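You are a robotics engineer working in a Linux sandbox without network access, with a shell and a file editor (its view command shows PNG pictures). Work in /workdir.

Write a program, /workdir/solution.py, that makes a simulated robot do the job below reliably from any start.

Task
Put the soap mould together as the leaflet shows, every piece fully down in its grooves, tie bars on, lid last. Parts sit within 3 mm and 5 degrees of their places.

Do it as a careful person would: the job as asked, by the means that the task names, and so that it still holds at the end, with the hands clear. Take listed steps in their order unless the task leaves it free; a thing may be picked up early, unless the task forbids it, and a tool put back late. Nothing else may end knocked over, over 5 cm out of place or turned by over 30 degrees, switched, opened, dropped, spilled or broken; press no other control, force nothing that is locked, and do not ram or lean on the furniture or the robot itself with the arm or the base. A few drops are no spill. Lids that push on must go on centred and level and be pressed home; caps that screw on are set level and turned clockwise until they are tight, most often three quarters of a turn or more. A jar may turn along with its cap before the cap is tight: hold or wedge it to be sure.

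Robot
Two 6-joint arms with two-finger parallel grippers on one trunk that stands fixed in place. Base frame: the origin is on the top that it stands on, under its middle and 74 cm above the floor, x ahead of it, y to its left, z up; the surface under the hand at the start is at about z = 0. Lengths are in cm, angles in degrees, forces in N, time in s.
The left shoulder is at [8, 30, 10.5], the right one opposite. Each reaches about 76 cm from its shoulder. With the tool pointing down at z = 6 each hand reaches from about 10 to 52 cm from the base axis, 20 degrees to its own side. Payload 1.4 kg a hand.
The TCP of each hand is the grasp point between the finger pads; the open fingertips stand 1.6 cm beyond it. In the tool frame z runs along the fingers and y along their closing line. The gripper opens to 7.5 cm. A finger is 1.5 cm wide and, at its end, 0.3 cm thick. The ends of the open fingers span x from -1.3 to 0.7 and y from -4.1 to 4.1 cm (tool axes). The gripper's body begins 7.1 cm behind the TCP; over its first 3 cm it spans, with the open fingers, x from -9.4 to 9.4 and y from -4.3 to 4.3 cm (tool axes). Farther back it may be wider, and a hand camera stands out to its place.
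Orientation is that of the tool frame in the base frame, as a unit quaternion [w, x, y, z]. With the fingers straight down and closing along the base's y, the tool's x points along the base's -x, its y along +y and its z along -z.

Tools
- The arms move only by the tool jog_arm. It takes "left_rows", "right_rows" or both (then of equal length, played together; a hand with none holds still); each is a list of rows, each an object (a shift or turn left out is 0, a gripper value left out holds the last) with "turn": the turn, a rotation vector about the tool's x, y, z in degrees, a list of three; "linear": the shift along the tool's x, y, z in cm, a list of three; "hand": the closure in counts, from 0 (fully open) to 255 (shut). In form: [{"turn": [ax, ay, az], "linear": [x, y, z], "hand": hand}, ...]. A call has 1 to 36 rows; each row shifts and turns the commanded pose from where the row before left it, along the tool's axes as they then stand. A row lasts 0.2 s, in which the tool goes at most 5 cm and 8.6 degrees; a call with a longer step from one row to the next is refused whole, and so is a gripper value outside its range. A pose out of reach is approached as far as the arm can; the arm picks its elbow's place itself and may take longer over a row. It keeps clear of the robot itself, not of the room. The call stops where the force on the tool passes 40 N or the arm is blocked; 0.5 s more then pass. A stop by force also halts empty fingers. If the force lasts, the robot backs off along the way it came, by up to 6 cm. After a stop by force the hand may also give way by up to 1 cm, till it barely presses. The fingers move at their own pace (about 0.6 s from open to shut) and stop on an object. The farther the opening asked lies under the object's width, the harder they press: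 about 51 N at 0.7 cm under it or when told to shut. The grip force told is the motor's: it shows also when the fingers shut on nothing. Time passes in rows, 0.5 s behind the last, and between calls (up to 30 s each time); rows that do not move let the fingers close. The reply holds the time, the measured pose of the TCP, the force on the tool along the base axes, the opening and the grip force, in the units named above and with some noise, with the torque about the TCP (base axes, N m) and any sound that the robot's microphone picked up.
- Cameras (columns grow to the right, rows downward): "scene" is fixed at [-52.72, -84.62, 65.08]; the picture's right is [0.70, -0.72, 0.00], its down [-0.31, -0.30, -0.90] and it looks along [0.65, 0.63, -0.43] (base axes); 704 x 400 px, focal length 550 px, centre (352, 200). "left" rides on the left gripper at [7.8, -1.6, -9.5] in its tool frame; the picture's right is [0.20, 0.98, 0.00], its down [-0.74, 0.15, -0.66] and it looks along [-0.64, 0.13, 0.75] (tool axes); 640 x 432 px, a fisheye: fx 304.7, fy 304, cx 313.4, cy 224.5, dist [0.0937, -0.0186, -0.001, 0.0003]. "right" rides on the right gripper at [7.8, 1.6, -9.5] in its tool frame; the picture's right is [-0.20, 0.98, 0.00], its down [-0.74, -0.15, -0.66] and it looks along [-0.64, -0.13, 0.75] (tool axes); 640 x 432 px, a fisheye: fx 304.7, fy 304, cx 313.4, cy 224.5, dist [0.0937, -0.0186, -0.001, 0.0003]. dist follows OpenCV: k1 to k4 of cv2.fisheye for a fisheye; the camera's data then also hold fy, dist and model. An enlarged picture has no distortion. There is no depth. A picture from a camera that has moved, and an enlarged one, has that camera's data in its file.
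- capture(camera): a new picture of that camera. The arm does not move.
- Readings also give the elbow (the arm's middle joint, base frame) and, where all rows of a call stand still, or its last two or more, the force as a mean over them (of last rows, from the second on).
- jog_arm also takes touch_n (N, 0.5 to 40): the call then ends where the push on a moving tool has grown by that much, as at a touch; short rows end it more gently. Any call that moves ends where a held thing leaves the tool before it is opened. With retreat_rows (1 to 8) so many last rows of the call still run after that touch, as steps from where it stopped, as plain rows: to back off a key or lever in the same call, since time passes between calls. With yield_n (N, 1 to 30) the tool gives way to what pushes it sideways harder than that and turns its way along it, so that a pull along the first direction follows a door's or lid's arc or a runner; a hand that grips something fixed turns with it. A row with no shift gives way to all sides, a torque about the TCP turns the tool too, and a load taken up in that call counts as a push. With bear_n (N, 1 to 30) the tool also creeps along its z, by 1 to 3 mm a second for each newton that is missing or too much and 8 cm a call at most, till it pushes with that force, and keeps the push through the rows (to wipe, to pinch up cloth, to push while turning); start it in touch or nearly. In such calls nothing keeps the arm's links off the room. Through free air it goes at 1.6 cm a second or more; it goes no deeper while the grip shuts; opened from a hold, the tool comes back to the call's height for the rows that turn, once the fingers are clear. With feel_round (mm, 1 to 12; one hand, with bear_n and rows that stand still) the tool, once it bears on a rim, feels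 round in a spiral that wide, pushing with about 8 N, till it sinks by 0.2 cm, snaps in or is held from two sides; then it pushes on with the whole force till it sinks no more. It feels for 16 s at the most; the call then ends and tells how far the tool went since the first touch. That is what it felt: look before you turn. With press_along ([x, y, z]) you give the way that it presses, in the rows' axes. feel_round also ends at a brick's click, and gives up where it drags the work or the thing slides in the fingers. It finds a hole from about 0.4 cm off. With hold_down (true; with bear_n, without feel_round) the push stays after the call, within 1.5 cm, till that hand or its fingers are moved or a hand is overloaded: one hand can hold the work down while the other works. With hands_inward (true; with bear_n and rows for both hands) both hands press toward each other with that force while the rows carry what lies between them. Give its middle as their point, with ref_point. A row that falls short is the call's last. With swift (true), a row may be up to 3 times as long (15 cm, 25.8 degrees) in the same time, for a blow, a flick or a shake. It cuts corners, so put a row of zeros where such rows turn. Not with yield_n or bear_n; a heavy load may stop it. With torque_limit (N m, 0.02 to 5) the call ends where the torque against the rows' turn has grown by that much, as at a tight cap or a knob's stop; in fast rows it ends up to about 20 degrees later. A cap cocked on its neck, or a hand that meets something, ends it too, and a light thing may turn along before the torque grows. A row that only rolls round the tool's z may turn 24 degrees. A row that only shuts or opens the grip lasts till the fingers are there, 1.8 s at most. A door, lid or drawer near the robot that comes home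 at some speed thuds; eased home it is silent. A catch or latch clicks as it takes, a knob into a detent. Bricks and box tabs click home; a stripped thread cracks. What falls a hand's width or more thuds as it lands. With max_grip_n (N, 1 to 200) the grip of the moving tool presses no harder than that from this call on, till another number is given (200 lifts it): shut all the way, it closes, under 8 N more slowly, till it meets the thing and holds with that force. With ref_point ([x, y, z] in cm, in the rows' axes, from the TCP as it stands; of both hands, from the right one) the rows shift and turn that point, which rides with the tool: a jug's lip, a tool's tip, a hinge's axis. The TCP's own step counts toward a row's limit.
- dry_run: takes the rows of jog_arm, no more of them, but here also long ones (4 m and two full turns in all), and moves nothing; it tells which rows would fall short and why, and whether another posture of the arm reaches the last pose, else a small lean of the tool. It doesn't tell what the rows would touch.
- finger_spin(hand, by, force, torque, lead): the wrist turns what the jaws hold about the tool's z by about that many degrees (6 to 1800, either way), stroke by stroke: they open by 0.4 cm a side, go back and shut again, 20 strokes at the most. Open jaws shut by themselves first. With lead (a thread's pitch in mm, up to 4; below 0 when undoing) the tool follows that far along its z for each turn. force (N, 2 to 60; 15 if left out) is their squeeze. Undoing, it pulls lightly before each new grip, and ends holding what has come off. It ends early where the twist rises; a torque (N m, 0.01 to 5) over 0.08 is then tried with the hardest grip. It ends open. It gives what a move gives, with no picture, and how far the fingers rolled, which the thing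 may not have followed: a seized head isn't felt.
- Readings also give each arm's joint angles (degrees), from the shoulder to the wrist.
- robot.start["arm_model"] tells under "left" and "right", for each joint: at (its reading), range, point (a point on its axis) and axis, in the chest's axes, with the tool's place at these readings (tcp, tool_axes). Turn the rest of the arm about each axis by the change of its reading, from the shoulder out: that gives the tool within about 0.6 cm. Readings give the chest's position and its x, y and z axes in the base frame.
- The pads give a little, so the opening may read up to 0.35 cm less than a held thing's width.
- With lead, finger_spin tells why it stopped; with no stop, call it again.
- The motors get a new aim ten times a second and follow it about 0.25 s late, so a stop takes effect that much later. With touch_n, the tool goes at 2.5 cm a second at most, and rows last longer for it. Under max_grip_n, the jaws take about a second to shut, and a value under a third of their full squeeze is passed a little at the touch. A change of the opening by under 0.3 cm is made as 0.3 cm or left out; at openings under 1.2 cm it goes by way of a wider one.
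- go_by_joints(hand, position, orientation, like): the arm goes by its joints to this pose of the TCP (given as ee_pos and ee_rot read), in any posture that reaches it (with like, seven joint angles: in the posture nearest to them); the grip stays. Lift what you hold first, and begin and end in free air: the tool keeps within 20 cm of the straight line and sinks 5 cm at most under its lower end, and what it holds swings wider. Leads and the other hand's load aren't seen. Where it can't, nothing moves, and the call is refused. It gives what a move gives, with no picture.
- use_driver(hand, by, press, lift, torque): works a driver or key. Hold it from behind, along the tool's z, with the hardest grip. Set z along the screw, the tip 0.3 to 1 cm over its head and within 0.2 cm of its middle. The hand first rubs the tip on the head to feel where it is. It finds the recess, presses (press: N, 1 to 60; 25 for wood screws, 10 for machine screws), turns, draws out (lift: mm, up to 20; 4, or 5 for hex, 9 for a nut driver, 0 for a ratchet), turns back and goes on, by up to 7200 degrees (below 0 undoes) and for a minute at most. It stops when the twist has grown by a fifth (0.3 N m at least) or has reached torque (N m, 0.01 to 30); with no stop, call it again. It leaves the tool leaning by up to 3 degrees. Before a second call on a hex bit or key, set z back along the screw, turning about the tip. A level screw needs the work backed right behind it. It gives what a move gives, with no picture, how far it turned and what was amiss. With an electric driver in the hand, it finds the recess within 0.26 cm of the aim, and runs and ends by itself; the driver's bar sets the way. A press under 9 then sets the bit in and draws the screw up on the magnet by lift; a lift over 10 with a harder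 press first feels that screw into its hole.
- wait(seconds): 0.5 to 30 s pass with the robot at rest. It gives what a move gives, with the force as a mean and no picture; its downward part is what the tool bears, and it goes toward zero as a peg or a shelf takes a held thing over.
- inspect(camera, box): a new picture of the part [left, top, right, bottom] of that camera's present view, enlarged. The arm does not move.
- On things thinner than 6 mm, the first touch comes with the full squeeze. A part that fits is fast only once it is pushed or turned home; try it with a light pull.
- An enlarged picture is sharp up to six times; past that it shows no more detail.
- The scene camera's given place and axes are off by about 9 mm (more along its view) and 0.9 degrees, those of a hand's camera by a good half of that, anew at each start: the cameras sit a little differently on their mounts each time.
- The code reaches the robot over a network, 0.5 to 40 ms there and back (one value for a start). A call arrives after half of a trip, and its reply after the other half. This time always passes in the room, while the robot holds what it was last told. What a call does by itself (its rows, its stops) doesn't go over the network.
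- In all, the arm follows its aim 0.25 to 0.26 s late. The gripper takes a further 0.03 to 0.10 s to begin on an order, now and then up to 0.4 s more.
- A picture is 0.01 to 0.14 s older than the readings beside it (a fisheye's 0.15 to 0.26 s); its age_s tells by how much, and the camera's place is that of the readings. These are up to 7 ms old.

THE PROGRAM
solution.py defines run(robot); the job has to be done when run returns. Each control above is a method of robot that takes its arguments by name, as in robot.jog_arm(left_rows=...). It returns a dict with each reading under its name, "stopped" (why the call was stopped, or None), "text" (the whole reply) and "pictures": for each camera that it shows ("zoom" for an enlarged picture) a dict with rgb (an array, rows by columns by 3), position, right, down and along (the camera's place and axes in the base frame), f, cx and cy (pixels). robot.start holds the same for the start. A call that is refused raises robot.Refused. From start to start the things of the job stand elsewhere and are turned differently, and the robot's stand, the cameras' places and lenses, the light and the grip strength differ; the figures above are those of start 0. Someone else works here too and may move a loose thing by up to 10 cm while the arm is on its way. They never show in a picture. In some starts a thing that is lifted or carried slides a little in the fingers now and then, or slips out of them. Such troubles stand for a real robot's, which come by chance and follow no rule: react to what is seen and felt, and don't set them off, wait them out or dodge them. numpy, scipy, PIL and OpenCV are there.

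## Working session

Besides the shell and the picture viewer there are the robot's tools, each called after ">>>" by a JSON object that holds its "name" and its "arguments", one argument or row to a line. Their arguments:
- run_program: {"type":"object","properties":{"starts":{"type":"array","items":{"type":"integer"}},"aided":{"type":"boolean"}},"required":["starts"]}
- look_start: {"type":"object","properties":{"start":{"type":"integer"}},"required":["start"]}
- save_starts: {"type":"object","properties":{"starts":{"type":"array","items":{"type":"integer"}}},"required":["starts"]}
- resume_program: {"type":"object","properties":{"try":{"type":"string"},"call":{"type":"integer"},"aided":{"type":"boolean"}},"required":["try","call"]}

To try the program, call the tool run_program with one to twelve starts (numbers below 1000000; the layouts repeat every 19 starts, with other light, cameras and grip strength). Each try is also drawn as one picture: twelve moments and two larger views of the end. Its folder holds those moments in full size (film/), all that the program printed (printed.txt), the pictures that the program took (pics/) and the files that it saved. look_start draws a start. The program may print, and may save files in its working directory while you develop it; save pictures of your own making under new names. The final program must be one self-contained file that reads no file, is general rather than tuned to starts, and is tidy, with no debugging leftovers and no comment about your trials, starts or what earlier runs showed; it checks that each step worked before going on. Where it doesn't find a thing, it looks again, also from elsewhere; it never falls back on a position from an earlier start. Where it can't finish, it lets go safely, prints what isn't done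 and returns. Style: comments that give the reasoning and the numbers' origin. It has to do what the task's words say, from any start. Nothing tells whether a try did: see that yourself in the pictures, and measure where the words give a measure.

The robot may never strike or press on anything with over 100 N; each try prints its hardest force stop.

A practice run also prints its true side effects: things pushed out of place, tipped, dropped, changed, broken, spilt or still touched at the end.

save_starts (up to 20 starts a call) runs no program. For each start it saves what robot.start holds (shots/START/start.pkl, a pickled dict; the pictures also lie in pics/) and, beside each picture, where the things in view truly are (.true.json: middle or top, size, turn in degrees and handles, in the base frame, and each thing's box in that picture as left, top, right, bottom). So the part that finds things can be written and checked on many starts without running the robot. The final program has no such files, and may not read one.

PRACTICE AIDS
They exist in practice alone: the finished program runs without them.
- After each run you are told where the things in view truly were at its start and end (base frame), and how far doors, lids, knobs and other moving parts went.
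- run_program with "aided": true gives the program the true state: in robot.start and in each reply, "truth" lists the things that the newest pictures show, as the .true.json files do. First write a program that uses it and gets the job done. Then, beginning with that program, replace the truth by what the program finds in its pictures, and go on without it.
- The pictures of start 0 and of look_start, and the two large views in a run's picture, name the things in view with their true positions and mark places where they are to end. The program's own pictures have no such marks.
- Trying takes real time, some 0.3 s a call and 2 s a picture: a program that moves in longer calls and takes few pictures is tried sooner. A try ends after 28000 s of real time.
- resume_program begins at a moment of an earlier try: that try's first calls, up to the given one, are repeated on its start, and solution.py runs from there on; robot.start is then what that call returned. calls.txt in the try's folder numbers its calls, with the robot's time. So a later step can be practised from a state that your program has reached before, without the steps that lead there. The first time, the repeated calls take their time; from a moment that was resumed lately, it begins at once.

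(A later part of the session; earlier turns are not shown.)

View /workdir/pics/scenes0.png

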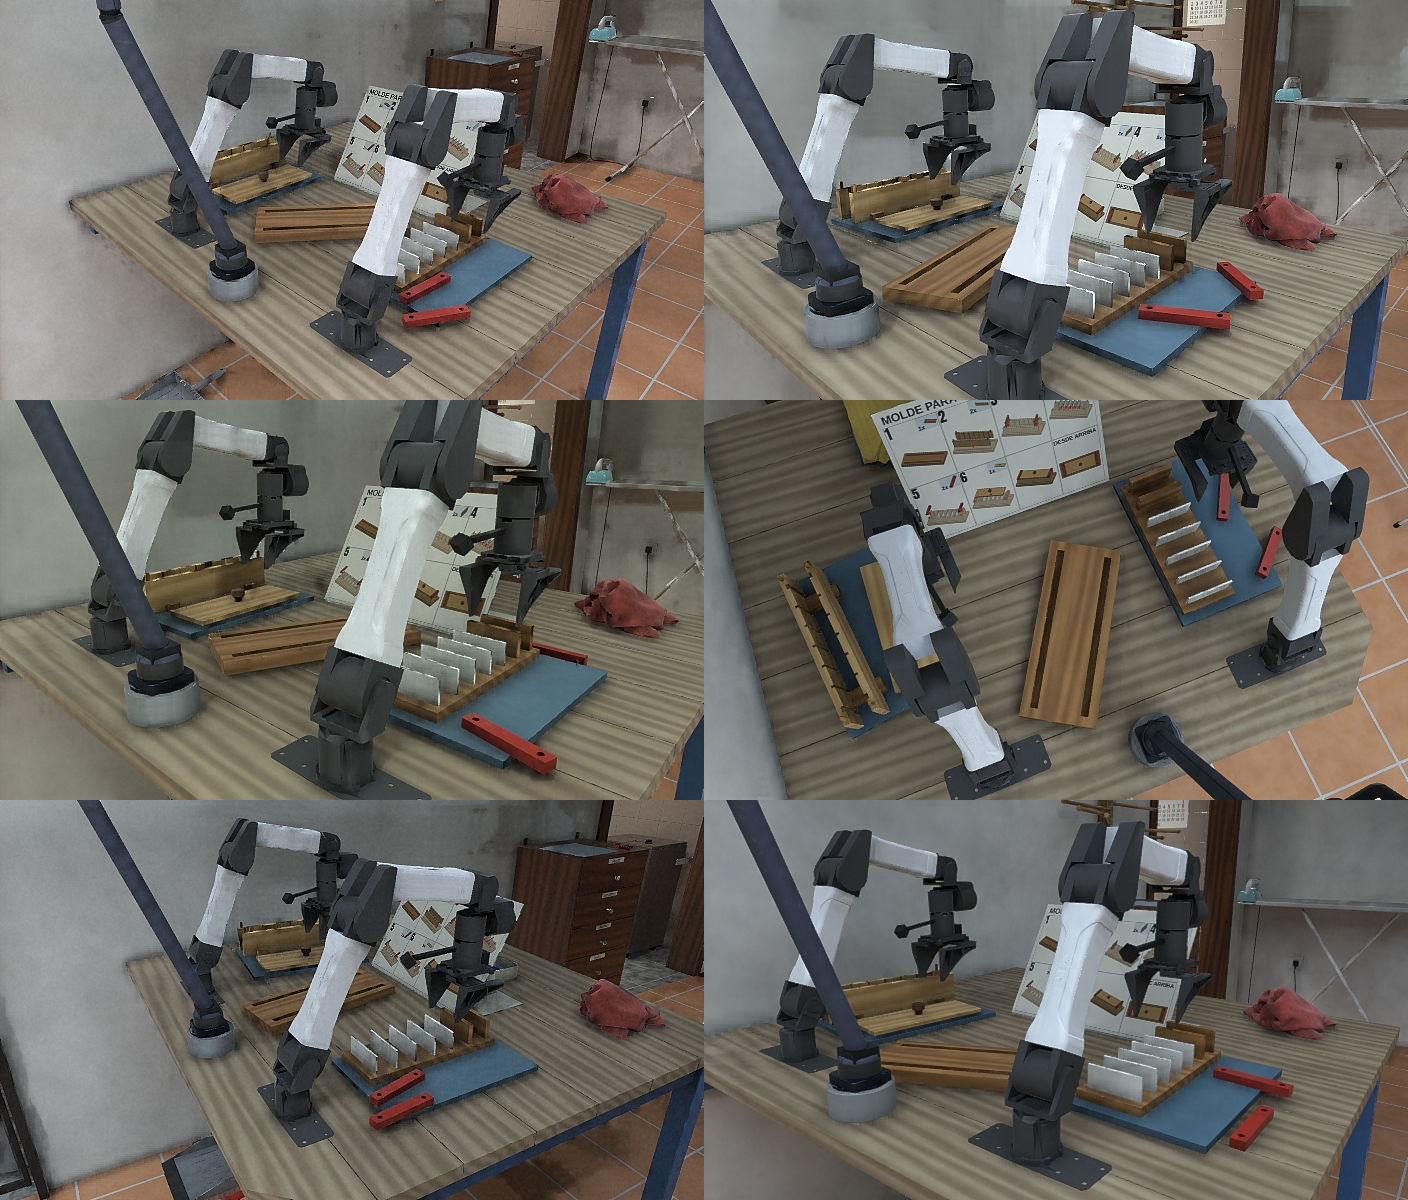

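```bash
cd /workdir; python3 -c "
import pickle,numpy as np,cv2
S=[pickle.load(open(f'shots/{i}/start.pkl','rb')) for i in range(19)]
ims=[s['pictures']['scene']['rgb'] for s in S]
print([i.shape for i in ims])
sel=ims[12:19]+[ims[0]*0]
m=np.vstack([np.hstack(sel[r*2:r*2+2]) for r in range(4)])
cv2.imwrite(f'pics/scenes2.png',m[...,::-1])
for s in S: print({c:(round(p['f'],1),p['cx'],p['cy'],p.get('fy'),p.get('dist'),p['rgb'].shape) for c,p in s['pictures'].items()})
"
```

```text
[(400, 704, 3), (400, 704, 3), (400, 704, 3), (400, 704, 3), (400, 704, 3), (400, 704, 3), (400, 704, 3), (400, 704, 3), (400, 704, 3), (400, 704, 3), (400, 704, 3), (400, 704, 3), (400, 704, 3), (400, 704, 3), (400, 704, 3), (400, 704, 3), (400, 704, 3), (400, 704, 3), (400, 704, 3)]
{'scene': (549.5, 352.0, 200.0, None, None, (400, 704, 3)), 'right': (304.7, 313.4, 224.5, 304.0, array([ 0.0937, -0.0186, -0.001 ,  0.0003]), (432, 640, 3)), 'left': (304.7, 313.4, 224.5, 304.0, array([ 0.0937, -0.0186, -0.001 ,  0.0003]), (432, 640, 3))}
{'scene': (549.5, 352.0, 200.0, None, None, (400, 704, 3)), 'right': (304.7, 313.4, 224.5, 304.0, array([ 0.0937, -0.0186, -0.001 ,  0.0003]), (432, 640, 3)), 'left': (304.7, 313.4, 224.5, 304.0, array([ 0.0937, -0.0186, -0.001 ,  0.0003]), (432, 640, 3))}
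{'scene': (549.5, 352.0, 200.0, None, None, (400, 704, 3)), 'right': (304.7, 313.4, 224.5, 304.0, array([ 0.0937, -0.0186, -0.001 ,  0.0003]), (432, 640, 3)), 'left': (304.7, 313.4, 224.5, 304.0, array([ 0.0937, -0.0186, -0.001 ,  0.0003]), (432, 640, 3))}
{'scene': (549.5, 352.0, 200.0, None, None, (400, 704, 3)), 'right': (304.7, 313.4, 224.5, 304.0, array([ 0.0937, -0.0186, -0.001 ,  0.0003]), (432, 640, 3)), 'left': (304.7, 313.4, 224.5, 304.0, array([ 0.0937, -0.0186, -0.001 ,  0.0003]), (432, 640, 3))}
{'scene': (549.5, 352.0, 200.0, None, None, (400, 704, 3)), 'right': (304.7, 313.4, 224.5, 304.0, array([ 0.0937, -0.0186, -0.001 ,  0.0003]), (432, 640, 3)), 'left': (304.7, 313.4, 224.5, 304.0, array([ 0.0937, -0.0186, -0.001 ,  0.0003]), (432, 640, 3))}
{'scene': (549.5, 352.0, 200.0, None, None, (400, 704, 3)), 'right': (304.7, 313.4, 224.5, 304.0, array([ 0.0937, -0.0186, -0.001 ,  0.0003]), (432, 640, 3)), 'left': (304.7, 313.4, 224.5, 304.0, array([ 0.0937, -0.0186, -0.001 ,  0.0003]), (432, 640, 3))}
{'scene': (549.5, 352.0, 200.0, None, None, (400, 704, 3)), 'right': (304.7, 313.4, 224.5, 304.0, array([ 0.0937, -0.0186, -0.001 ,  0.0003]), (432, 640, 3)), 'left': (304.7, 313.4, 224.5, 304.0, array([ 0.0937, -0.0186, -0.001 ,  0.0003]), (432, 640, 3))}
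{'scene': (545.3, 352.0, 200.0, None, None, (400, 704, 3)), 'right': (304.7, 313.4, 224.5, 304.0, array([ 0.0937, -0.0186, -0.001 ,  0.0003]), (432, 640, 3)), 'left': (304.7, 313.4, 224.5, 304.0, array([ 0.0937, -0.0186, -0.001 ,  0.0003]), (432, 640, 3))}
{'scene': (549.5, 352.0, 200.0, None, None, (400, 704, 3)), 'right': (304.7, 313.4, 224.5, 304.0, array([ 0.0937, -0.0186, -0.001 ,  0.0003]), (432, 640, 3)), 'left': (304.7, 313.4, 224.5, 304.0, array([ 0.0937, -0.0186, -0.001 ,  0.0003]), (432, 640, 3))}
{'scene': (311.0, 352.0, 200.0, None, None, (400, 704, 3)), 'right': (304.7, 313.4, 224.5, 304.0, array([ 0.0937, -0.0186, -0.001 ,  0.0003]), (432, 640, 3)), 'left': (304.7, 313.4, 224.5, 304.0, array([ 0.0937, -0.0186, -0.001 ,  0.0003]), (432, 640, 3))}
{'scene': (447.6, 352.0, 200.0, None, None, (400, 704, 3)), 'right': (304.7, 313.4, 224.5, 304.0, array([ 0.0937, -0.0186, -0.001 ,  0.0003]), (432, 640, 3)), 'left': (304.7, 313.4, 224.5, 304.0, array([ 0.0937, -0.0186, -0.001 ,  0.0003]), (432, 640, 3))}
{'scene': (549.5, 352.0, 200.0, None, None, (400, 704, 3)), 'right': (304.7, 313.4, 224.5, 304.0, array([ 0.0937, -0.0186, -0.001 ,  0.0003]), (432, 640, 3)), 'left': (304.7, 313.4, 224.5, 304.0, array([ 0.0937, -0.0186, -0.001 ,  0.0003]), (432, 640, 3))}
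{'scene': (549.5, 352.0, 200.0, None, None, (400, 704, 3)), 'right': (304.7, 313.4, 224.5, 304.0, array([ 0.0937, -0.0186, -0.001 ,  0.0003]), (432, 640, 3)), 'left': (304.7, 313.4, 224.5, 304.0, array([ 0.0937, -0.0186, -0.001 ,  0.0003]), (432, 640, 3))}
{'scene': (549.5, 352.0, 200.0, None, None, (400, 704, 3)), 'right': (304.7, 313.4, 224.5, 304.0, array([ 0.0937, -0.0186, -0.001 ,  0.0003]), (432, 640, 3)), 'left': (304.7, 313.4, 224.5, 304.0, array([ 0.0937, -0.0186, -0.001 ,  0.0003]), (432, 640, 3))}
{'scene': (549.5, 352.0, 200.0, None, None, (400, 704, 3)), 'right': (304.7, 313.4, 224.5, 304.0, array([ 0.0937, -0.0186, -0.001 ,  0.0003]), (432, 640, 3)), 'left': (304.7, 313.4, 224.5, 304.0, array([ 0.0937, -0.0186, -0.001 ,  0.0003]), (432, 640, 3))}
{'scene': (549.5, 352.0, 200.0, None, None, (400, 704, 3)), 'right': (304.7, 313.4, 224.5, 304.0, array([ 0.0937, -0.0186, -0.001 ,  0.0003]), (432, 640, 3)), 'left': (304.7, 313.4, 224.5, 304.0, array([ 0.0937, -0.0186, -0.001 ,  0.0003]), (432, 640, 3))}
{'scene': (549.5, 352.0, 200.0, None, None, (400, 704, 3)), 'right': (304.7, 313.4, 224.5, 304.0, array([ 0.0937, -0.0186, -0.001 ,  0.0003]), (432, 640, 3)), 'left': (304.7, 313.4, 224.5, 304.0, array([ 0.0937, -0.0186, -0.001 ,  0.0003]), (432, 640, 3))}
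{'scene': (533.9, 352.0, 200.0, None, None, (400, 704, 3)), 'right': (304.7, 313.4, 224.5, 304.0, array([ 0.0937, -0.0186, -0.001 ,  0.0003]), (432, 640, 3)), 'left': (304.7, 313.4, 224.5, 304.0, array([ 0.0937, -0.0186, -0.001 ,  0.0003]), (432, 640, 3))}
{'scene': (460.5, 352.0, 200.0, None, None, (400, 704, 3)), 'right': (304.7, 313.4, 224.5, 304.0, array([ 0.0937, -0.0186, -0.001 ,  0.0003]), (432, 640, 3)), 'left': (304.7, 313.4, 224.5, 304.0, array([ 0.0937, -0.0186, -0.001 ,  0.0003]), (432, 640, 3))}
```

View /workdir/pics/scenes1.png

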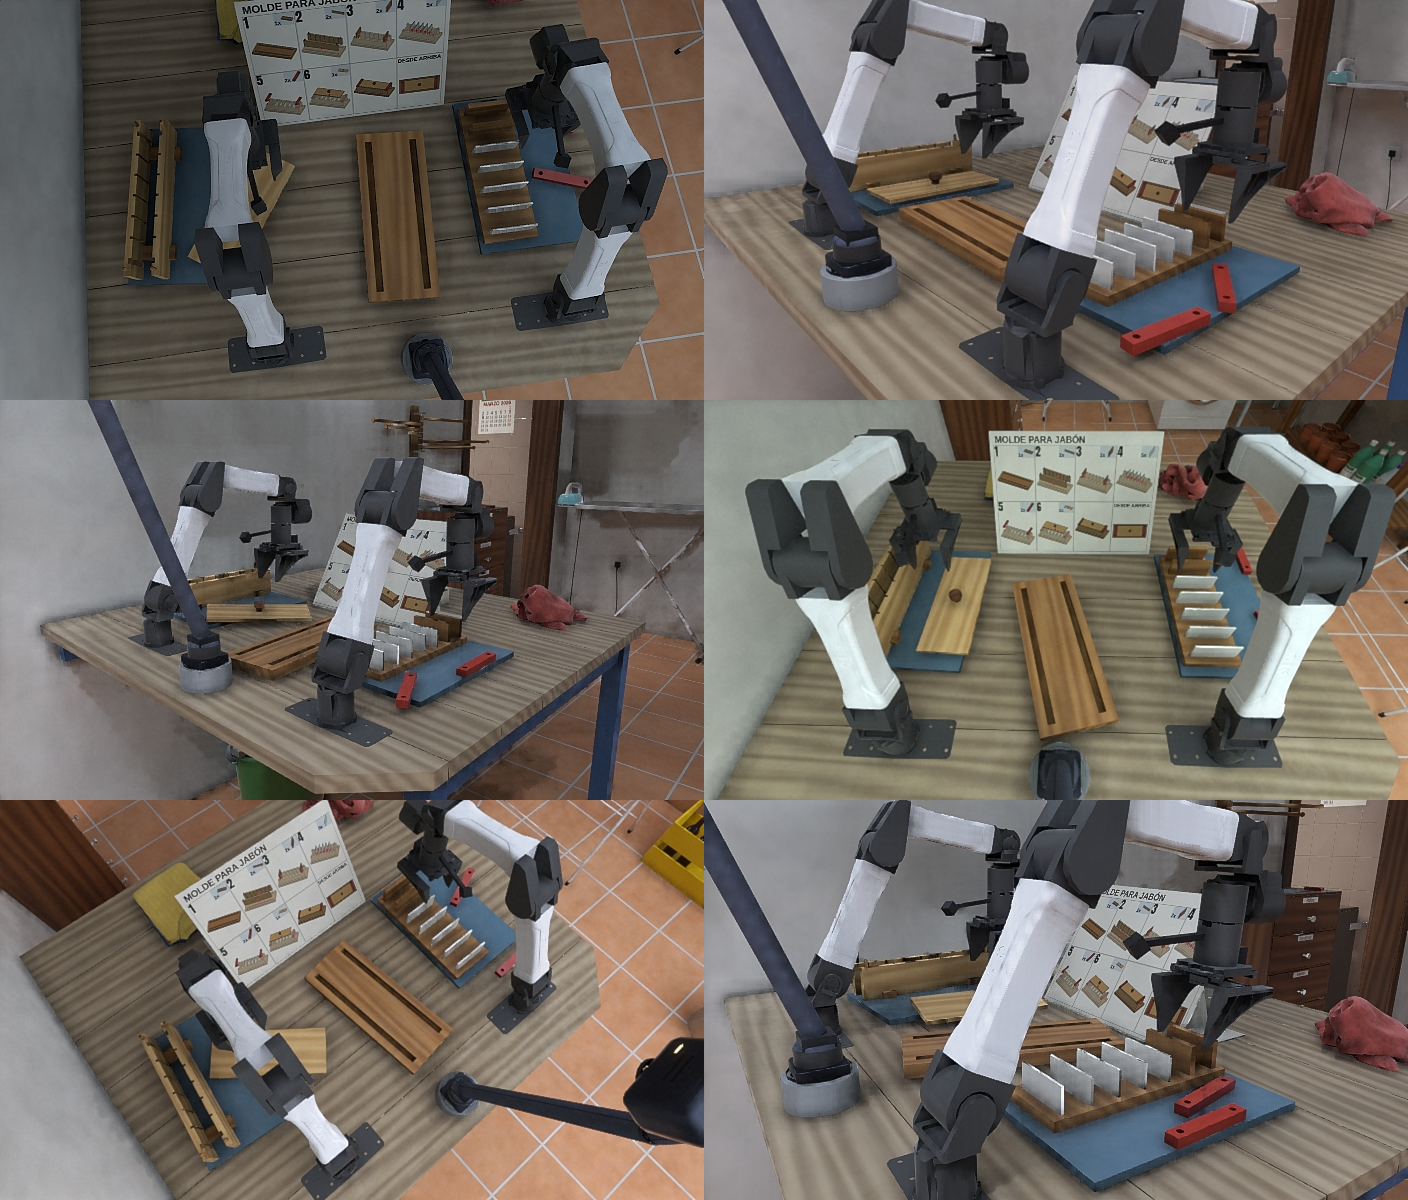

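View /workdir/pics/scenes2.png

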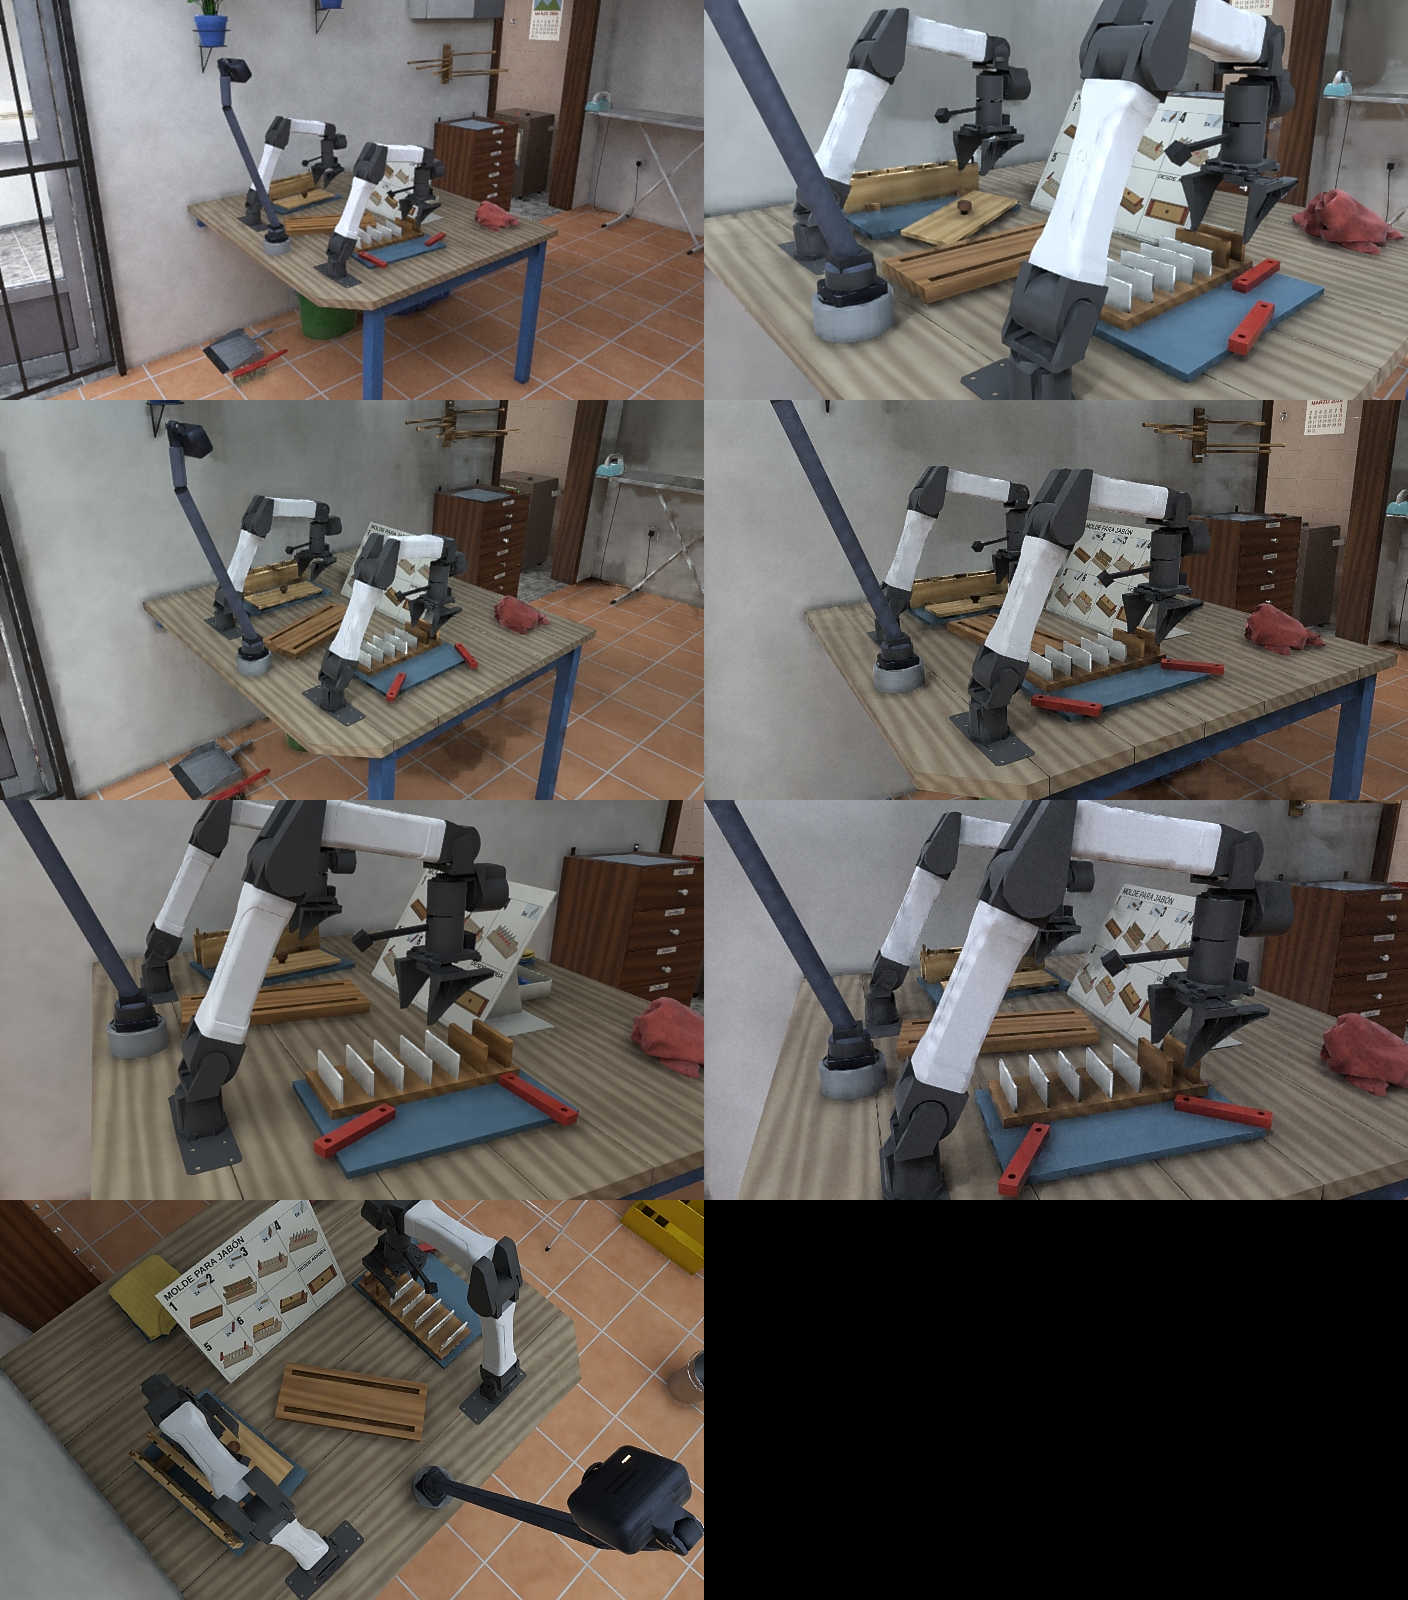

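```bash
cd /workdir; cat > solution.py <<'E'
import time
def run(robot):
    print([a for a in dir(robot) if not a.startswith('_')])
    for box in ([280,25,465,160],[290,40,380,100],[370,40,460,100],[290,98,380,158],[370,98,460,158],[150,130,300,280],[440,130,560,290],[300,165,430,345]):
        r=robot.inspect(camera='scene',box=box)
        p=r['pictures']['zoom']
        print({k:(v.shape if k=='rgb' else v) for k,v in p.items()})
    print(r['text'])
    print(r.get('truth'))
E
```

```text
(no output)
```

>>> {"name": "run_program", "arguments": {
  "starts": [9],
  "aided": true
}}

```text
start 9: the program ran to its end; ended at 0 s after 8 calls; force stops 0; side effects: none; picture: runs/002_start9/film.png
truly, at the start (base frame, cm): soap mould base middle [25.7, 0.8, 1.3], turned 14.0 degrees; grooved side middle [37.4, 43.2, 6.0], turned -2.0 degrees; grooved side middle [37.2, 37.7, 6.0], turned 178.0 degrees; mould lid middle [36.5, 25.1, 3.4], turned 178.0 degrees; end board middle [50.5, -31.5, 4.4], turned 0.0 degrees; end board middle [45.9, -31.5, 4.4], turned 0.0 degrees; divider middle [41.3, -31.5, 4.2], turned 0.0 degrees; divider middle [36.7, -31.5, 4.2], turned 0.0 degrees; divider middle [32.1, -31.5, 4.2], turned 0.0 degrees; divider middle [27.5, -31.5, 4.2], turned 0.0 degrees; divider middle [22.9, -31.5, 4.2], turned 0.0 degrees; tie bar middle [28.6, -47.0, 2.2], turned -80.0 degrees; tie bar middle [53.3, -47.5, 2.2], turned 89.0 degrees; soap mould sides board middle [37.0, 33.2, 1.5], turned -92.0 degrees; soap mould dividers board middle [36.5, -36.5, 1.5], turned -90.0 degrees; leaflet middle [64.3, -2.7, 13.3], turned -89.0 degrees
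truly, at the end (base frame, cm): soap mould base middle [25.7, 0.8, 1.3], turned 14.0 degrees; grooved side middle [37.4, 43.2, 6.0], turned -2.0 degrees; grooved side middle [37.2, 37.7, 6.0], turned 178.0 degrees; mould lid middle [36.5, 25.1, 3.4], turned 178.0 degrees; end board middle [50.5, -31.5, 4.4], turned 0.0 degrees; end board middle [45.9, -31.5, 4.4], turned 0.0 degrees; divider middle [41.3, -31.5, 4.2], turned 0.0 degrees; divider middle [36.7, -31.5, 4.2], turned 0.0 degrees; divider middle [32.1, -31.5, 4.2], turned 0.0 degrees; divider middle [27.5, -31.5, 4.2], turned 0.0 degrees; divider middle [22.9, -31.5, 4.2], turned 0.0 degrees; tie bar middle [28.6, -47.0, 2.2], turned -80.0 degrees; tie bar middle [53.3, -47.5, 2.2], turned 89.0 degrees; soap mould sides board middle [37.0, 33.2, 1.5], turned -92.0 degrees; soap mould dividers board middle [36.5, -36.5, 1.5], turned -90.0 degrees; leaflet middle [64.3, -2.7, 13.3], turned -89.0 degrees
ng': array([ 0.5881,  0.0156, -0.8087]), 'f': 777.5, 'cx': -18.0, 'cy': 175.0, 'age_s': 0.048, 'rgb': (400, 704, 3)}
{'position': array([-7.93,  0.22, 62.56]), 'right': array([ 0.0266, -0.9996,  0.    ]), 'down': array([-0.8084, -0.0215, -0.5883]), 'along': array([ 0.5881,  0.0156, -0.8087]), 'f': 691.1, 'cx': 323.1, 'cy': 77.8, 'age_s': 0.021, 'rgb': (400, 704, 3)}
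2.22 times; it has an f, cx and cy of its own
[{'name': 'soap mould base', 'centre': [25.7, 0.8, 1.3], 'size': [37.0, 15.0, 2.6], 'yaw': 14.0, 'tilt': 0, 'foot_top_z': [0.0, 2.6]}, {'name': 'grooved side', 'centre': [37.4, 43.2, 6.0], 'size': [33.0, 1.4, 9.2], 'yaw': -2.0, 'tilt': 0, 'foot_top_z': [1.4, 10.6]}, {'name': 'grooved side', 'centre': [37.2, 37.7, 6.0], 'size': [33.0, 1.4, 9.2], 'yaw': 178.0, 'tilt': 0, 'foot_top_z': [1.4, 10.6]}, {'name': 'mould lid', 'centre': [36.5, 25.1, 3.4], 'size': [27.8, 11.3, 4.0], 'yaw': 178.0, 'tilt': 0, 'foot_top_z': [1.4, 5.4]}, {'name': 'end board', 'centre': [50.5, -31.5, 4.4], 'size': [1.0, 9.6, 6.0], 'yaw': 0.0, 'tilt': 0, 'foot_top_z': [1.4, 7.4]}, {'name': 'end board', 'centre': [45.9, -31.5, 4.4], 'size': [1.0, 9.6, 6.0], 'yaw': 0.0, 'tilt': 0, 'foot_top_z': [1.4, 7.4]}, {'name': 'divider', 'centre': [41.3, -31.5, 4.2], 'size': [0.4, 9.6, 5.5], 'yaw': 0.0, 'tilt': 0, 'foot_top_z': [1.4, 6.9]}, {'name': 'divider', 'centre': [36.7, -31.5, 4.2], 'size': [0.4, 9.6, 5.5], 'yaw': 0.0, 'tilt': 0, 'foot_top_z': [1.4, 6.9]}, {'name': 'divider', 'centre': [32.1, -31.5, 4.2], 'size': [0.4, 9.6, 5.5], 'yaw': 0.0, 'tilt': 0, 'foot_top_z': [1.4, 6.9]}, {'name': 'divider', 'centre': [27.5, -31.5, 4.2], 'size': [0.4, 9.6, 5.5], 'yaw': 0.0, 'tilt': 0, 'foot_top_z': [1.4, 6.9]}, {'name': 'divider', 'centre': [22.9, -31.5, 4.2], 'size': [0.4, 9.6, 5.5], 'yaw': 0.0, 'tilt': 0, 'foot_top_z': [1.4, 6.9]}, {'name': 'tie bar', 'centre': [28.6, -47.0, 2.2], 'size': [2.2, 12.8, 1.5], 'yaw': -80.0, 'tilt': 0, 'foot_top_z': [1.4, 2.9]}, {'name': 'tie bar', 'centre': [53.3, -47.5, 2.2], 'size': [2.2, 12.8, 1.5], 'yaw': 89.0, 'tilt': 0, 'foot_top_z': [1.4, 2.9]}, {'name': 'soap mould sides board', 'centre': [37.0, 33.2, 1.5], 'size': [25.0, 35.0, 3.0],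 'yaw': -92.0, 'tilt': 0, 'foot_top_z': [0.0, 3.0]}, {'name': 'soap mould dividers board', 'centre': [36.5, -36.5, 1.5], 'size': [23.0, 35.0, 3.0], 'yaw': -90.0, 'tilt': 0, 'foot_top_z': [0.0, 3.0]}, {'name': 'leaflet', 'centre': [64.3, -2.7, 13.3], 'size': [42.0, 19.3, 26.5], 'yaw': -89.0, 'tilt': 0, 'foot_top_z': [0.0, 26.5]}]
```

```bash
cd /workdir; ls -R runs | head -70; cat runs/002_start9/printed.txt | head -c 2500; cat runs/002_start9/calls.txt
```

```text
runs:
002_start9

runs/002_start9:
calls.txt
film
film.png
pics
printed.txt
solution.py

runs/002_start9/film:
00_0s.png
01_0s.png
02_0s.png
03_0s.png
04_0s.png
05_0s.png
06_0s.png
07_0s.png
08_0s.png
09_0s.png
10_0s.png
11_0s.png

runs/002_start9/pics:
000_left.json
000_left.png
000_right.json
000_right.png
000_scene.json
000_scene.png
001_zoom.json
001_zoom.png
002_zoom.json
002_zoom.png
003_zoom.json
003_zoom.png
004_zoom.json
004_zoom.png
005_zoom.json
005_zoom.png
006_zoom.json
006_zoom.png
007_zoom.json
007_zoom.png
008_zoom.json
008_zoom.png
['Refused', 'start']
{'position': array([-7.93,  0.22, 62.56]), 'right': array([ 0.0266, -0.9996,  0.    ]), 'down': array([-0.8084, -0.0215, -0.5883]), 'along': array([ 0.5881,  0.0156, -0.8087]), 'f': 921.5, 'cx': 291.3, 'cy': 518.5, 'age_s': 0.021, 'rgb': (400, 704, 3)}
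{'position': array([-7.93,  0.22, 62.56]), 'right': array([ 0.0266, -0.9996,  0.    ]), 'down': array([-0.8084, -0.0215, -0.5883]), 'along': array([ 0.5881,  0.0156, -0.8087]), 'f': 2073.3, 'cx': 465.3, 'cy': 1066.7, 'age_s': 0.027, 'rgb': (400, 704, 3)}
{'position': array([-7.93,  0.22, 62.56]), 'right': array([ 0.0266, -0.9996,  0.    ]), 'down': array([-0.8084, -0.0215, -0.5883]), 'along': array([ 0.5881,  0.0156, -0.8087]), 'f': 2073.3, 'cx': -68.0, 'cy': 1066.7, 'age_s': 0.044, 'rgb': (400, 704, 3)}
{'position': array([-7.93,  0.22, 62.56]), 'right': array([ 0.0266, -0.9996,  0.    ]), 'down': array([-0.8084, -0.0215, -0.5883]), 'along': array([ 0.5881,  0.0156, -0.8087]), 'f': 2073.3, 'cx': 465.3, 'cy': 680.0, 'age_s': 0.017, 'rgb': (400, 704, 3)}
{'position': array([-7.93,  0.22, 62.56]), 'right': array([ 0.0266, -0.9996,  0.    ]), 'down': array([-0.8084, -0.0215, -0.5883]), 'along': array([ 0.5881,  0.0156, -0.8087]), 'f': 2073.3, 'cx': -68.0, 'cy': 680.0, 'age_s': 0.024, 'rgb': (400, 704, 3)}
{'position': array([-7.93,  0.22, 62.56]), 'right': array([ 0.0266, -0.9996,  0.    ]), 'down': array([-0.8084, -0.0215, -0.5883]), 'along': array([ 0.5881,  0.0156, -0.8087]), 'f': 829.3, 'cx': 690.7, 'cy': 186.7, 'age_s': 0.041, 'rgb': (400, 704, 3)}
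{'position': array([-7.93,  0.22, 62.56]), 'right': array([ 0.0266, -0.9996,  0.    ]), 'down': array([-0.8084, -0.0215, -0.5883]), 'along': array([ 0.5881,  0.0156, -0.8087]), 'f': 777.5, 'cx': -18.0, 'cy': 175.0, 'age_s': 0.048, 'rgb': (400, 704, 3)}
{'position': array([-7.93,  0.22, 62.56]), 'right': array([ 0.0266, -0.9996,  0.    ]), 'down': array([-0.8084, -0.0215, -0.5883]), 'along': array([ 0.5881,  0.0156, -0.8087]), 'f': 691.1, 'cx': 323.1, 'cy': 77.8, 'age_s': 0.021, 'rgb': (400, 704, 3)}
2.22 times; it has an f, cx and cy of its own
[{'name': 'soap mould base', 'centre': [25.7, 0.8, 1.3], 'size': [37.0, 15.0, 2.6], 'yaw': 14.0, 'tilt': 0, 'foot_top_z': [0.0, 2.6]}, {'name': 'grooved side', 'centre': [37.4, 43.2, 6.0], 'size': [33.0, 1.4, 9.2], 'yaw': -2.0, 'tilt': 0, 'foot_top_z': [1.4, 10.6]}, {'name': 'grooved side', 'centre': [37.2, 37.7, 6.0], 'size': [33.0, 1.4, 9.2], 'yaw': 178.0, 'tilt': 0, 'foot_top_z': [1.4, 10.6]}, {'na1 0.1 s inspect
2 0.1 s inspect
3 0.1 s inspect
4 0.2 s inspect
5 0.2 s inspect
6 0.3 s inspect
7 0.3 s inspect
8 0.3 s inspect
```

View /workdir/runs/002_start9/film.png

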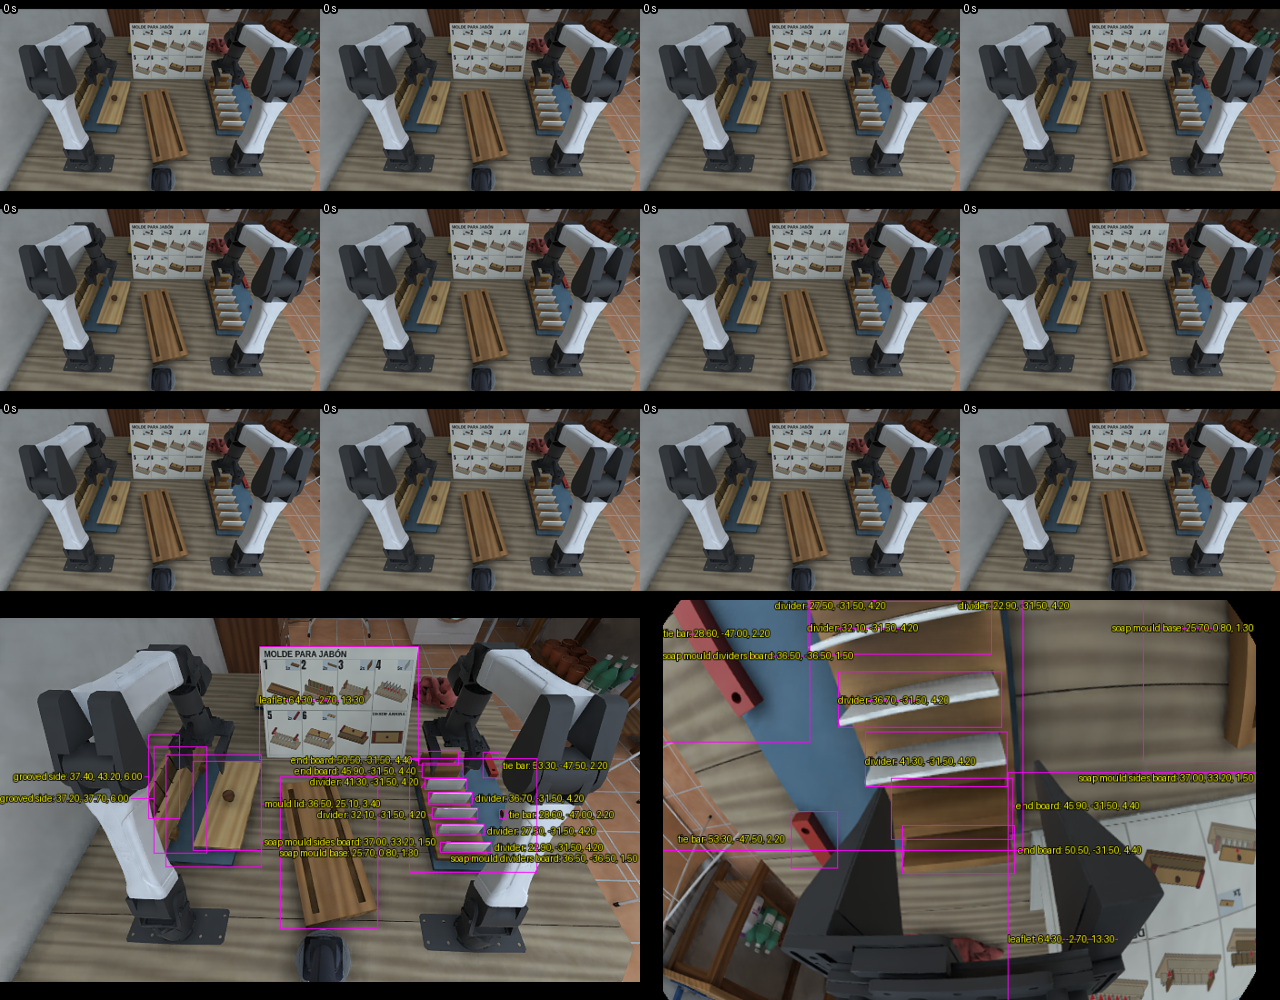

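```bash
cd /workdir; cat > mont.py <<'E'
import sys,cv2,numpy as np
# usage: mont.py out cols files...
out=sys.argv[1]; cols=int(sys.argv[2]); fs=sys.argv[3:]
ims=[cv2.imread(f) for f in fs]
h=max(i.shape[0] for i in ims); w=max(i.shape[1] for i in ims)
L=[]
for f,i in zip(fs,ims):
    c=np.zeros((h,w,3),np.uint8); c[:i.shape[0],:i.shape[1]]=i
    cv2.putText(c,f.split('/')[-1][:-4],(3,14),0,0.5,(0,255,255),1); L.append(c)
while len(L)%cols: L.append(np.zeros((h,w,3),np.uint8))
cv2.imwrite(out,np.vstack([np.hstack(L[r:r+cols]) for r in range(0,len(L),cols)]))
E
python3 mont.py pics/m.png 2 runs/002_start9/pics/00[2-8]_zoom.png
```

```text
(no output)
```

View /workdir/pics/m.png

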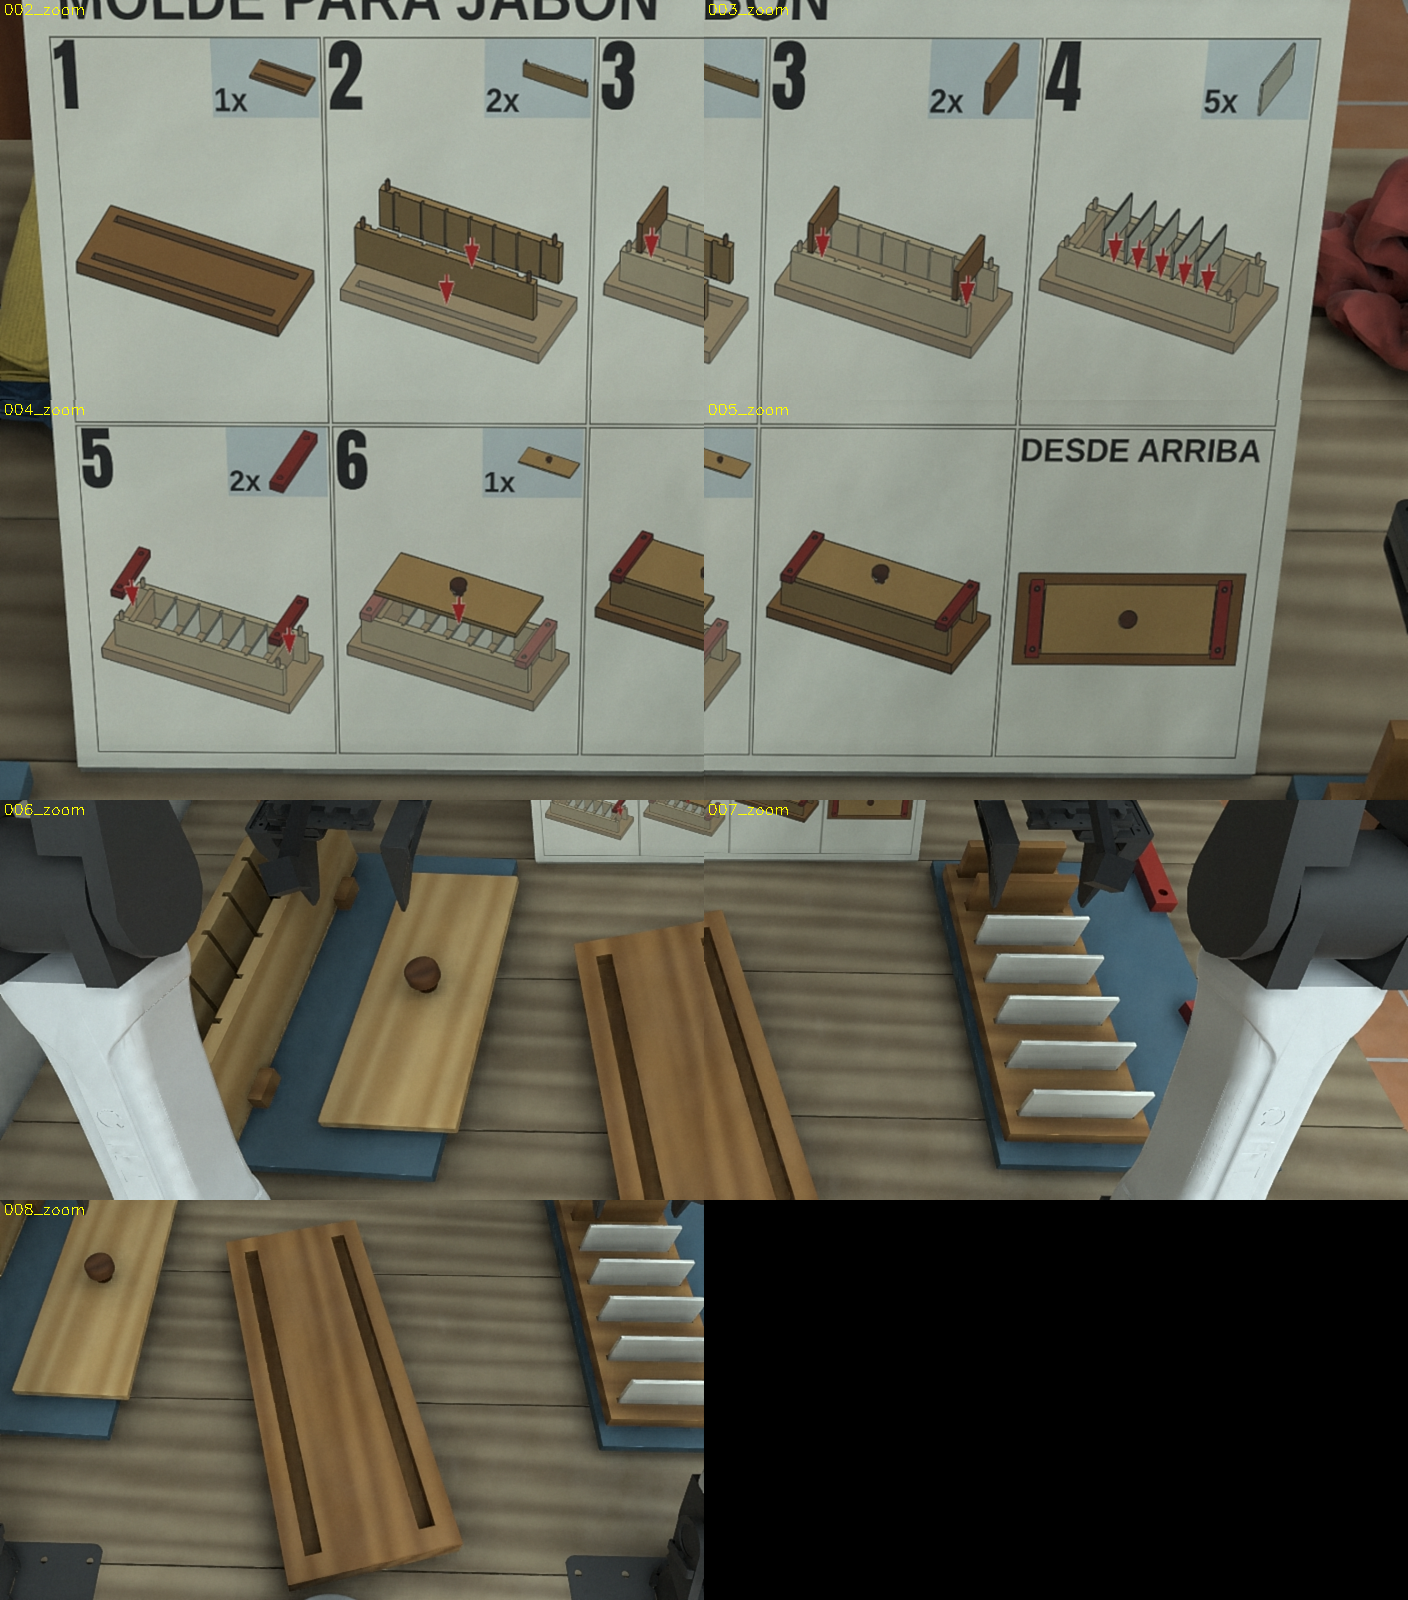

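```bash
mkdir -p /workdir/dev; cd /workdir/dev; cat > kin.py <<'E'
import numpy as np
from scipy.spatial.transform import Rotation as Rot
def rv(v): return Rot.from_rotvec(np.asarray(v,float)).as_matrix()
def rlog(R): return Rot.from_matrix(R).as_rotvec()
def pose(R,p):
    T=np.eye(4);T[:3,:3]=R;T[:3,3]=p;return T
def inv(T): return pose(T[:3,:3].T,-T[:3,:3].T@T[:3,3])
def Rz(d): return rv([0,0,np.radians(d)])
def Ry(d): return rv([0,np.radians(d),0])
def Rx(d): return rv([np.radians(d),0,0])
DOWN=np.diag([-1.,1,-1])
J=[0,1,3,4,5,6]
class Kin:
    def __init__(s,start,side):
        m=start['arm_model'][side]
        s.at=np.radians(np.array(m['at'])[J]); s.rng=np.radians(np.array(m['range'])[J])
        c=np.array(start['chest position'])
        s.pt=np.array(m['point'])[J]+c; s.ax=np.array(m['axis'])[J]; s.ax/=np.linalg.norm(s.ax,axis=1)[:,None]
        u,_,v=np.linalg.svd(np.array(m['tool_axes']).T)
        s.T0=pose(u@v,np.array(m['tcp'])+c)
    def fk(s,q,jac=False):
        T=np.eye(4);A=[];P=[]
        for i in range(6):
            A.append(T[:3,:3]@s.ax[i]);P.append(T[:3,:3]@s.pt[i]+T[:3,3])
            R=rv(s.ax[i]*(q[i]-s.at[i])); T=T@pose(R,s.pt[i]-R@s.pt[i])
        T=T@s.T0
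        if not jac: return T
        A=np.array(A);P=np.array(P)
        return T,np.vstack([np.cross(A,T[:3,3]-P).T,A.T])
    def ik(s,T,q=None,it=60):
        if q is None:
            q=s.at.copy(); d=T[:3,3]-s.pt[0]; q[0]=np.arctan2(d[1],d[0])*s.ax[0][2]
        q=q.copy(); W=np.array([1,1,1,20,20,20.])
        for k in range(it):
            F,Jm=s.fk(q,True)
            e=np.r_[T[:3,3]-F[:3,3],rlog(T[:3,:3]@F[:3,:3].T)]*W
            if np.abs(e).max()<1e-3: break
            Jw=Jm*W[:,None]
            dq=np.linalg.solve(Jw.T@Jw+0.3*np.eye(6),Jw.T@e)
            q=np.clip(q+dq*min(1,0.4/np.abs(dq).max()),s.rng[:,0],s.rng[:,1])
        return q,np.abs(e).max()
E
python3 -c "
from kin import *
import pickle
s=pickle.load(open('../shots/0/start.pkl','rb'))
k=Kin(s,'right')
print(k.fk(k.at))
for tilt in (0,10,20,30,40,50):
  print('tilt',tilt)
  for z in (2,5,8,11,14,17,20,25,30):
    ok=[r for r in range(8,75) if k.ik(pose(Ry(-tilt)@DOWN,[6+r,-30,z]))[1]<0.02]
    print('  z',z,(ok[0],ok[-1],len(ok)-(ok[-1]-ok[0]+1)) if ok else None,end=';')
  print()
for i in range(19):
  s=pickle.load(open(f'../shots/{i}/start.pkl','rb'))
  k2=Kin(s,'right'); print(np.round(k2.fk(k.at)[:3,3]-k.fk(k.at)[:3,3],2),np.round(np.degrees(rlog(k2.fk(k.at)[:3,:3]@k.fk(k.at)[:3,:3].T)),2),end=' ')
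"

```

```text
[[-9.99605102e-01  3.40791806e-03 -2.78931371e-02  3.97500000e+01]
 [ 3.29211343e-03  9.99985775e-01  4.19659523e-03 -2.96000000e+01]
 [ 2.79070420e-02  4.10311063e-03 -9.99602102e-01  1.20500000e+01]
 [ 0.00000000e+00  0.00000000e+00  0.00000000e+00  1.00000000e+00]]
tilt 0
  z 2 (8, 46, 0);  z 5 (8, 45, 0);  z 8 (8, 42, 0);  z 11 (8, 40, 0);  z 14 (9, 36, 0);  z 17 (15, 29, 0);  z 20 None;  z 25 None;  z 30 None;
tilt 10
  z 2 (8, 50, 0);  z 5 (8, 49, 0);  z 8 (8, 48, 0);  z 11 (8, 46, 0);  z 14 (8, 44, 0);  z 17 (11, 40, 0);  z 20 (16, 34, 0);  z 25 None;  z 30 None;
tilt 20
  z 2 (8, 55, 0);  z 5 (8, 54, 0);  z 8 (8, 53, 0);  z 11 (8, 51, 0);  z 14 (8, 49, 0);  z 17 (8, 47, 0);  z 20 (11, 44, 0);  z 25 (20, 35, 0);  z 30 None;
tilt 30
  z 2 (8, 59, 0);  z 5 (8, 58, 0);  z 8 (8, 57, 0);  z 11 (8, 56, 0);  z 14 (8, 54, 0);  z 17 (8, 52, 0);  z 20 (8, 50, 0);  z 25 (13, 45, 0);  z 30 (23, 35, 0);
tilt 40
  z 2 (10, 64, 0);  z 5 (9, 63, 0);  z 8 (8, 62, 0);  z 11 (8, 60, 0);  z 14 (8, 59, 0);  z 17 (8, 57, 0);  z 20 (8, 55, 0);  z 25 (9, 51, 0);  z 30 (14, 45, 0);
tilt 50
  z 2 (15, 68, 0);  z 5 (14, 67, 0);  z 8 (12, 66, 0);  z 11 (9, 65, 0);  z 14 (8, 64, 0);  z 17 (8, 62, 0);  z 20 (8, 60, 0);  z 25 (8, 57, 0);  z 30 (9, 52, 0);
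[0. 0. 0.] [0. 0. 0.] [-0.01  0.01  0.02] [ 0.   -0.01 -0.  ] [0.   0.03 0.01] [ 0.01 -0.01 -0.01] [ 0.01 -0.01  0.02] [ 0.   -0.02 -0.  ] [0.01 0.01 0.01] [ 0.01 -0.    0.01] [-0.   -0.    0.01] [ 0.   -0.02 -0.  ] [-0.01  0.02  0.03] [ 0. -0.  0.] [0.   0.   0.03] [ 0.   -0.01 -0.01] [0.   0.01 0.02] [ 0. -0.  0.] [-0.02 -0.01  0.01] [ 0.   -0.01 -0.01] [0.   0.   0.02] [ 0.01  0.   -0.  ] [-0.    0.01 -0.  ] [ 0.01 -0.01 -0.  ] [-0.    0.01 -0.  ] [ 0. -0.  0.] [ 0.02 -0.01  0.  ] [ 0.01 -0.01 -0.  ] [ 0.   -0.01  0.01] [ 0.   -0.01 -0.  ] [ 0.   -0.02  0.  ] [ 0.   -0.02 -0.01] [-0.01  0.02  0.02] [ 0.01 -0.01  0.  ] [-0.01  0.02  0.01] [ 0.01 -0.01 -0.  ] [-0.    0.01 -0.02] [0. 0. 0.] 
```

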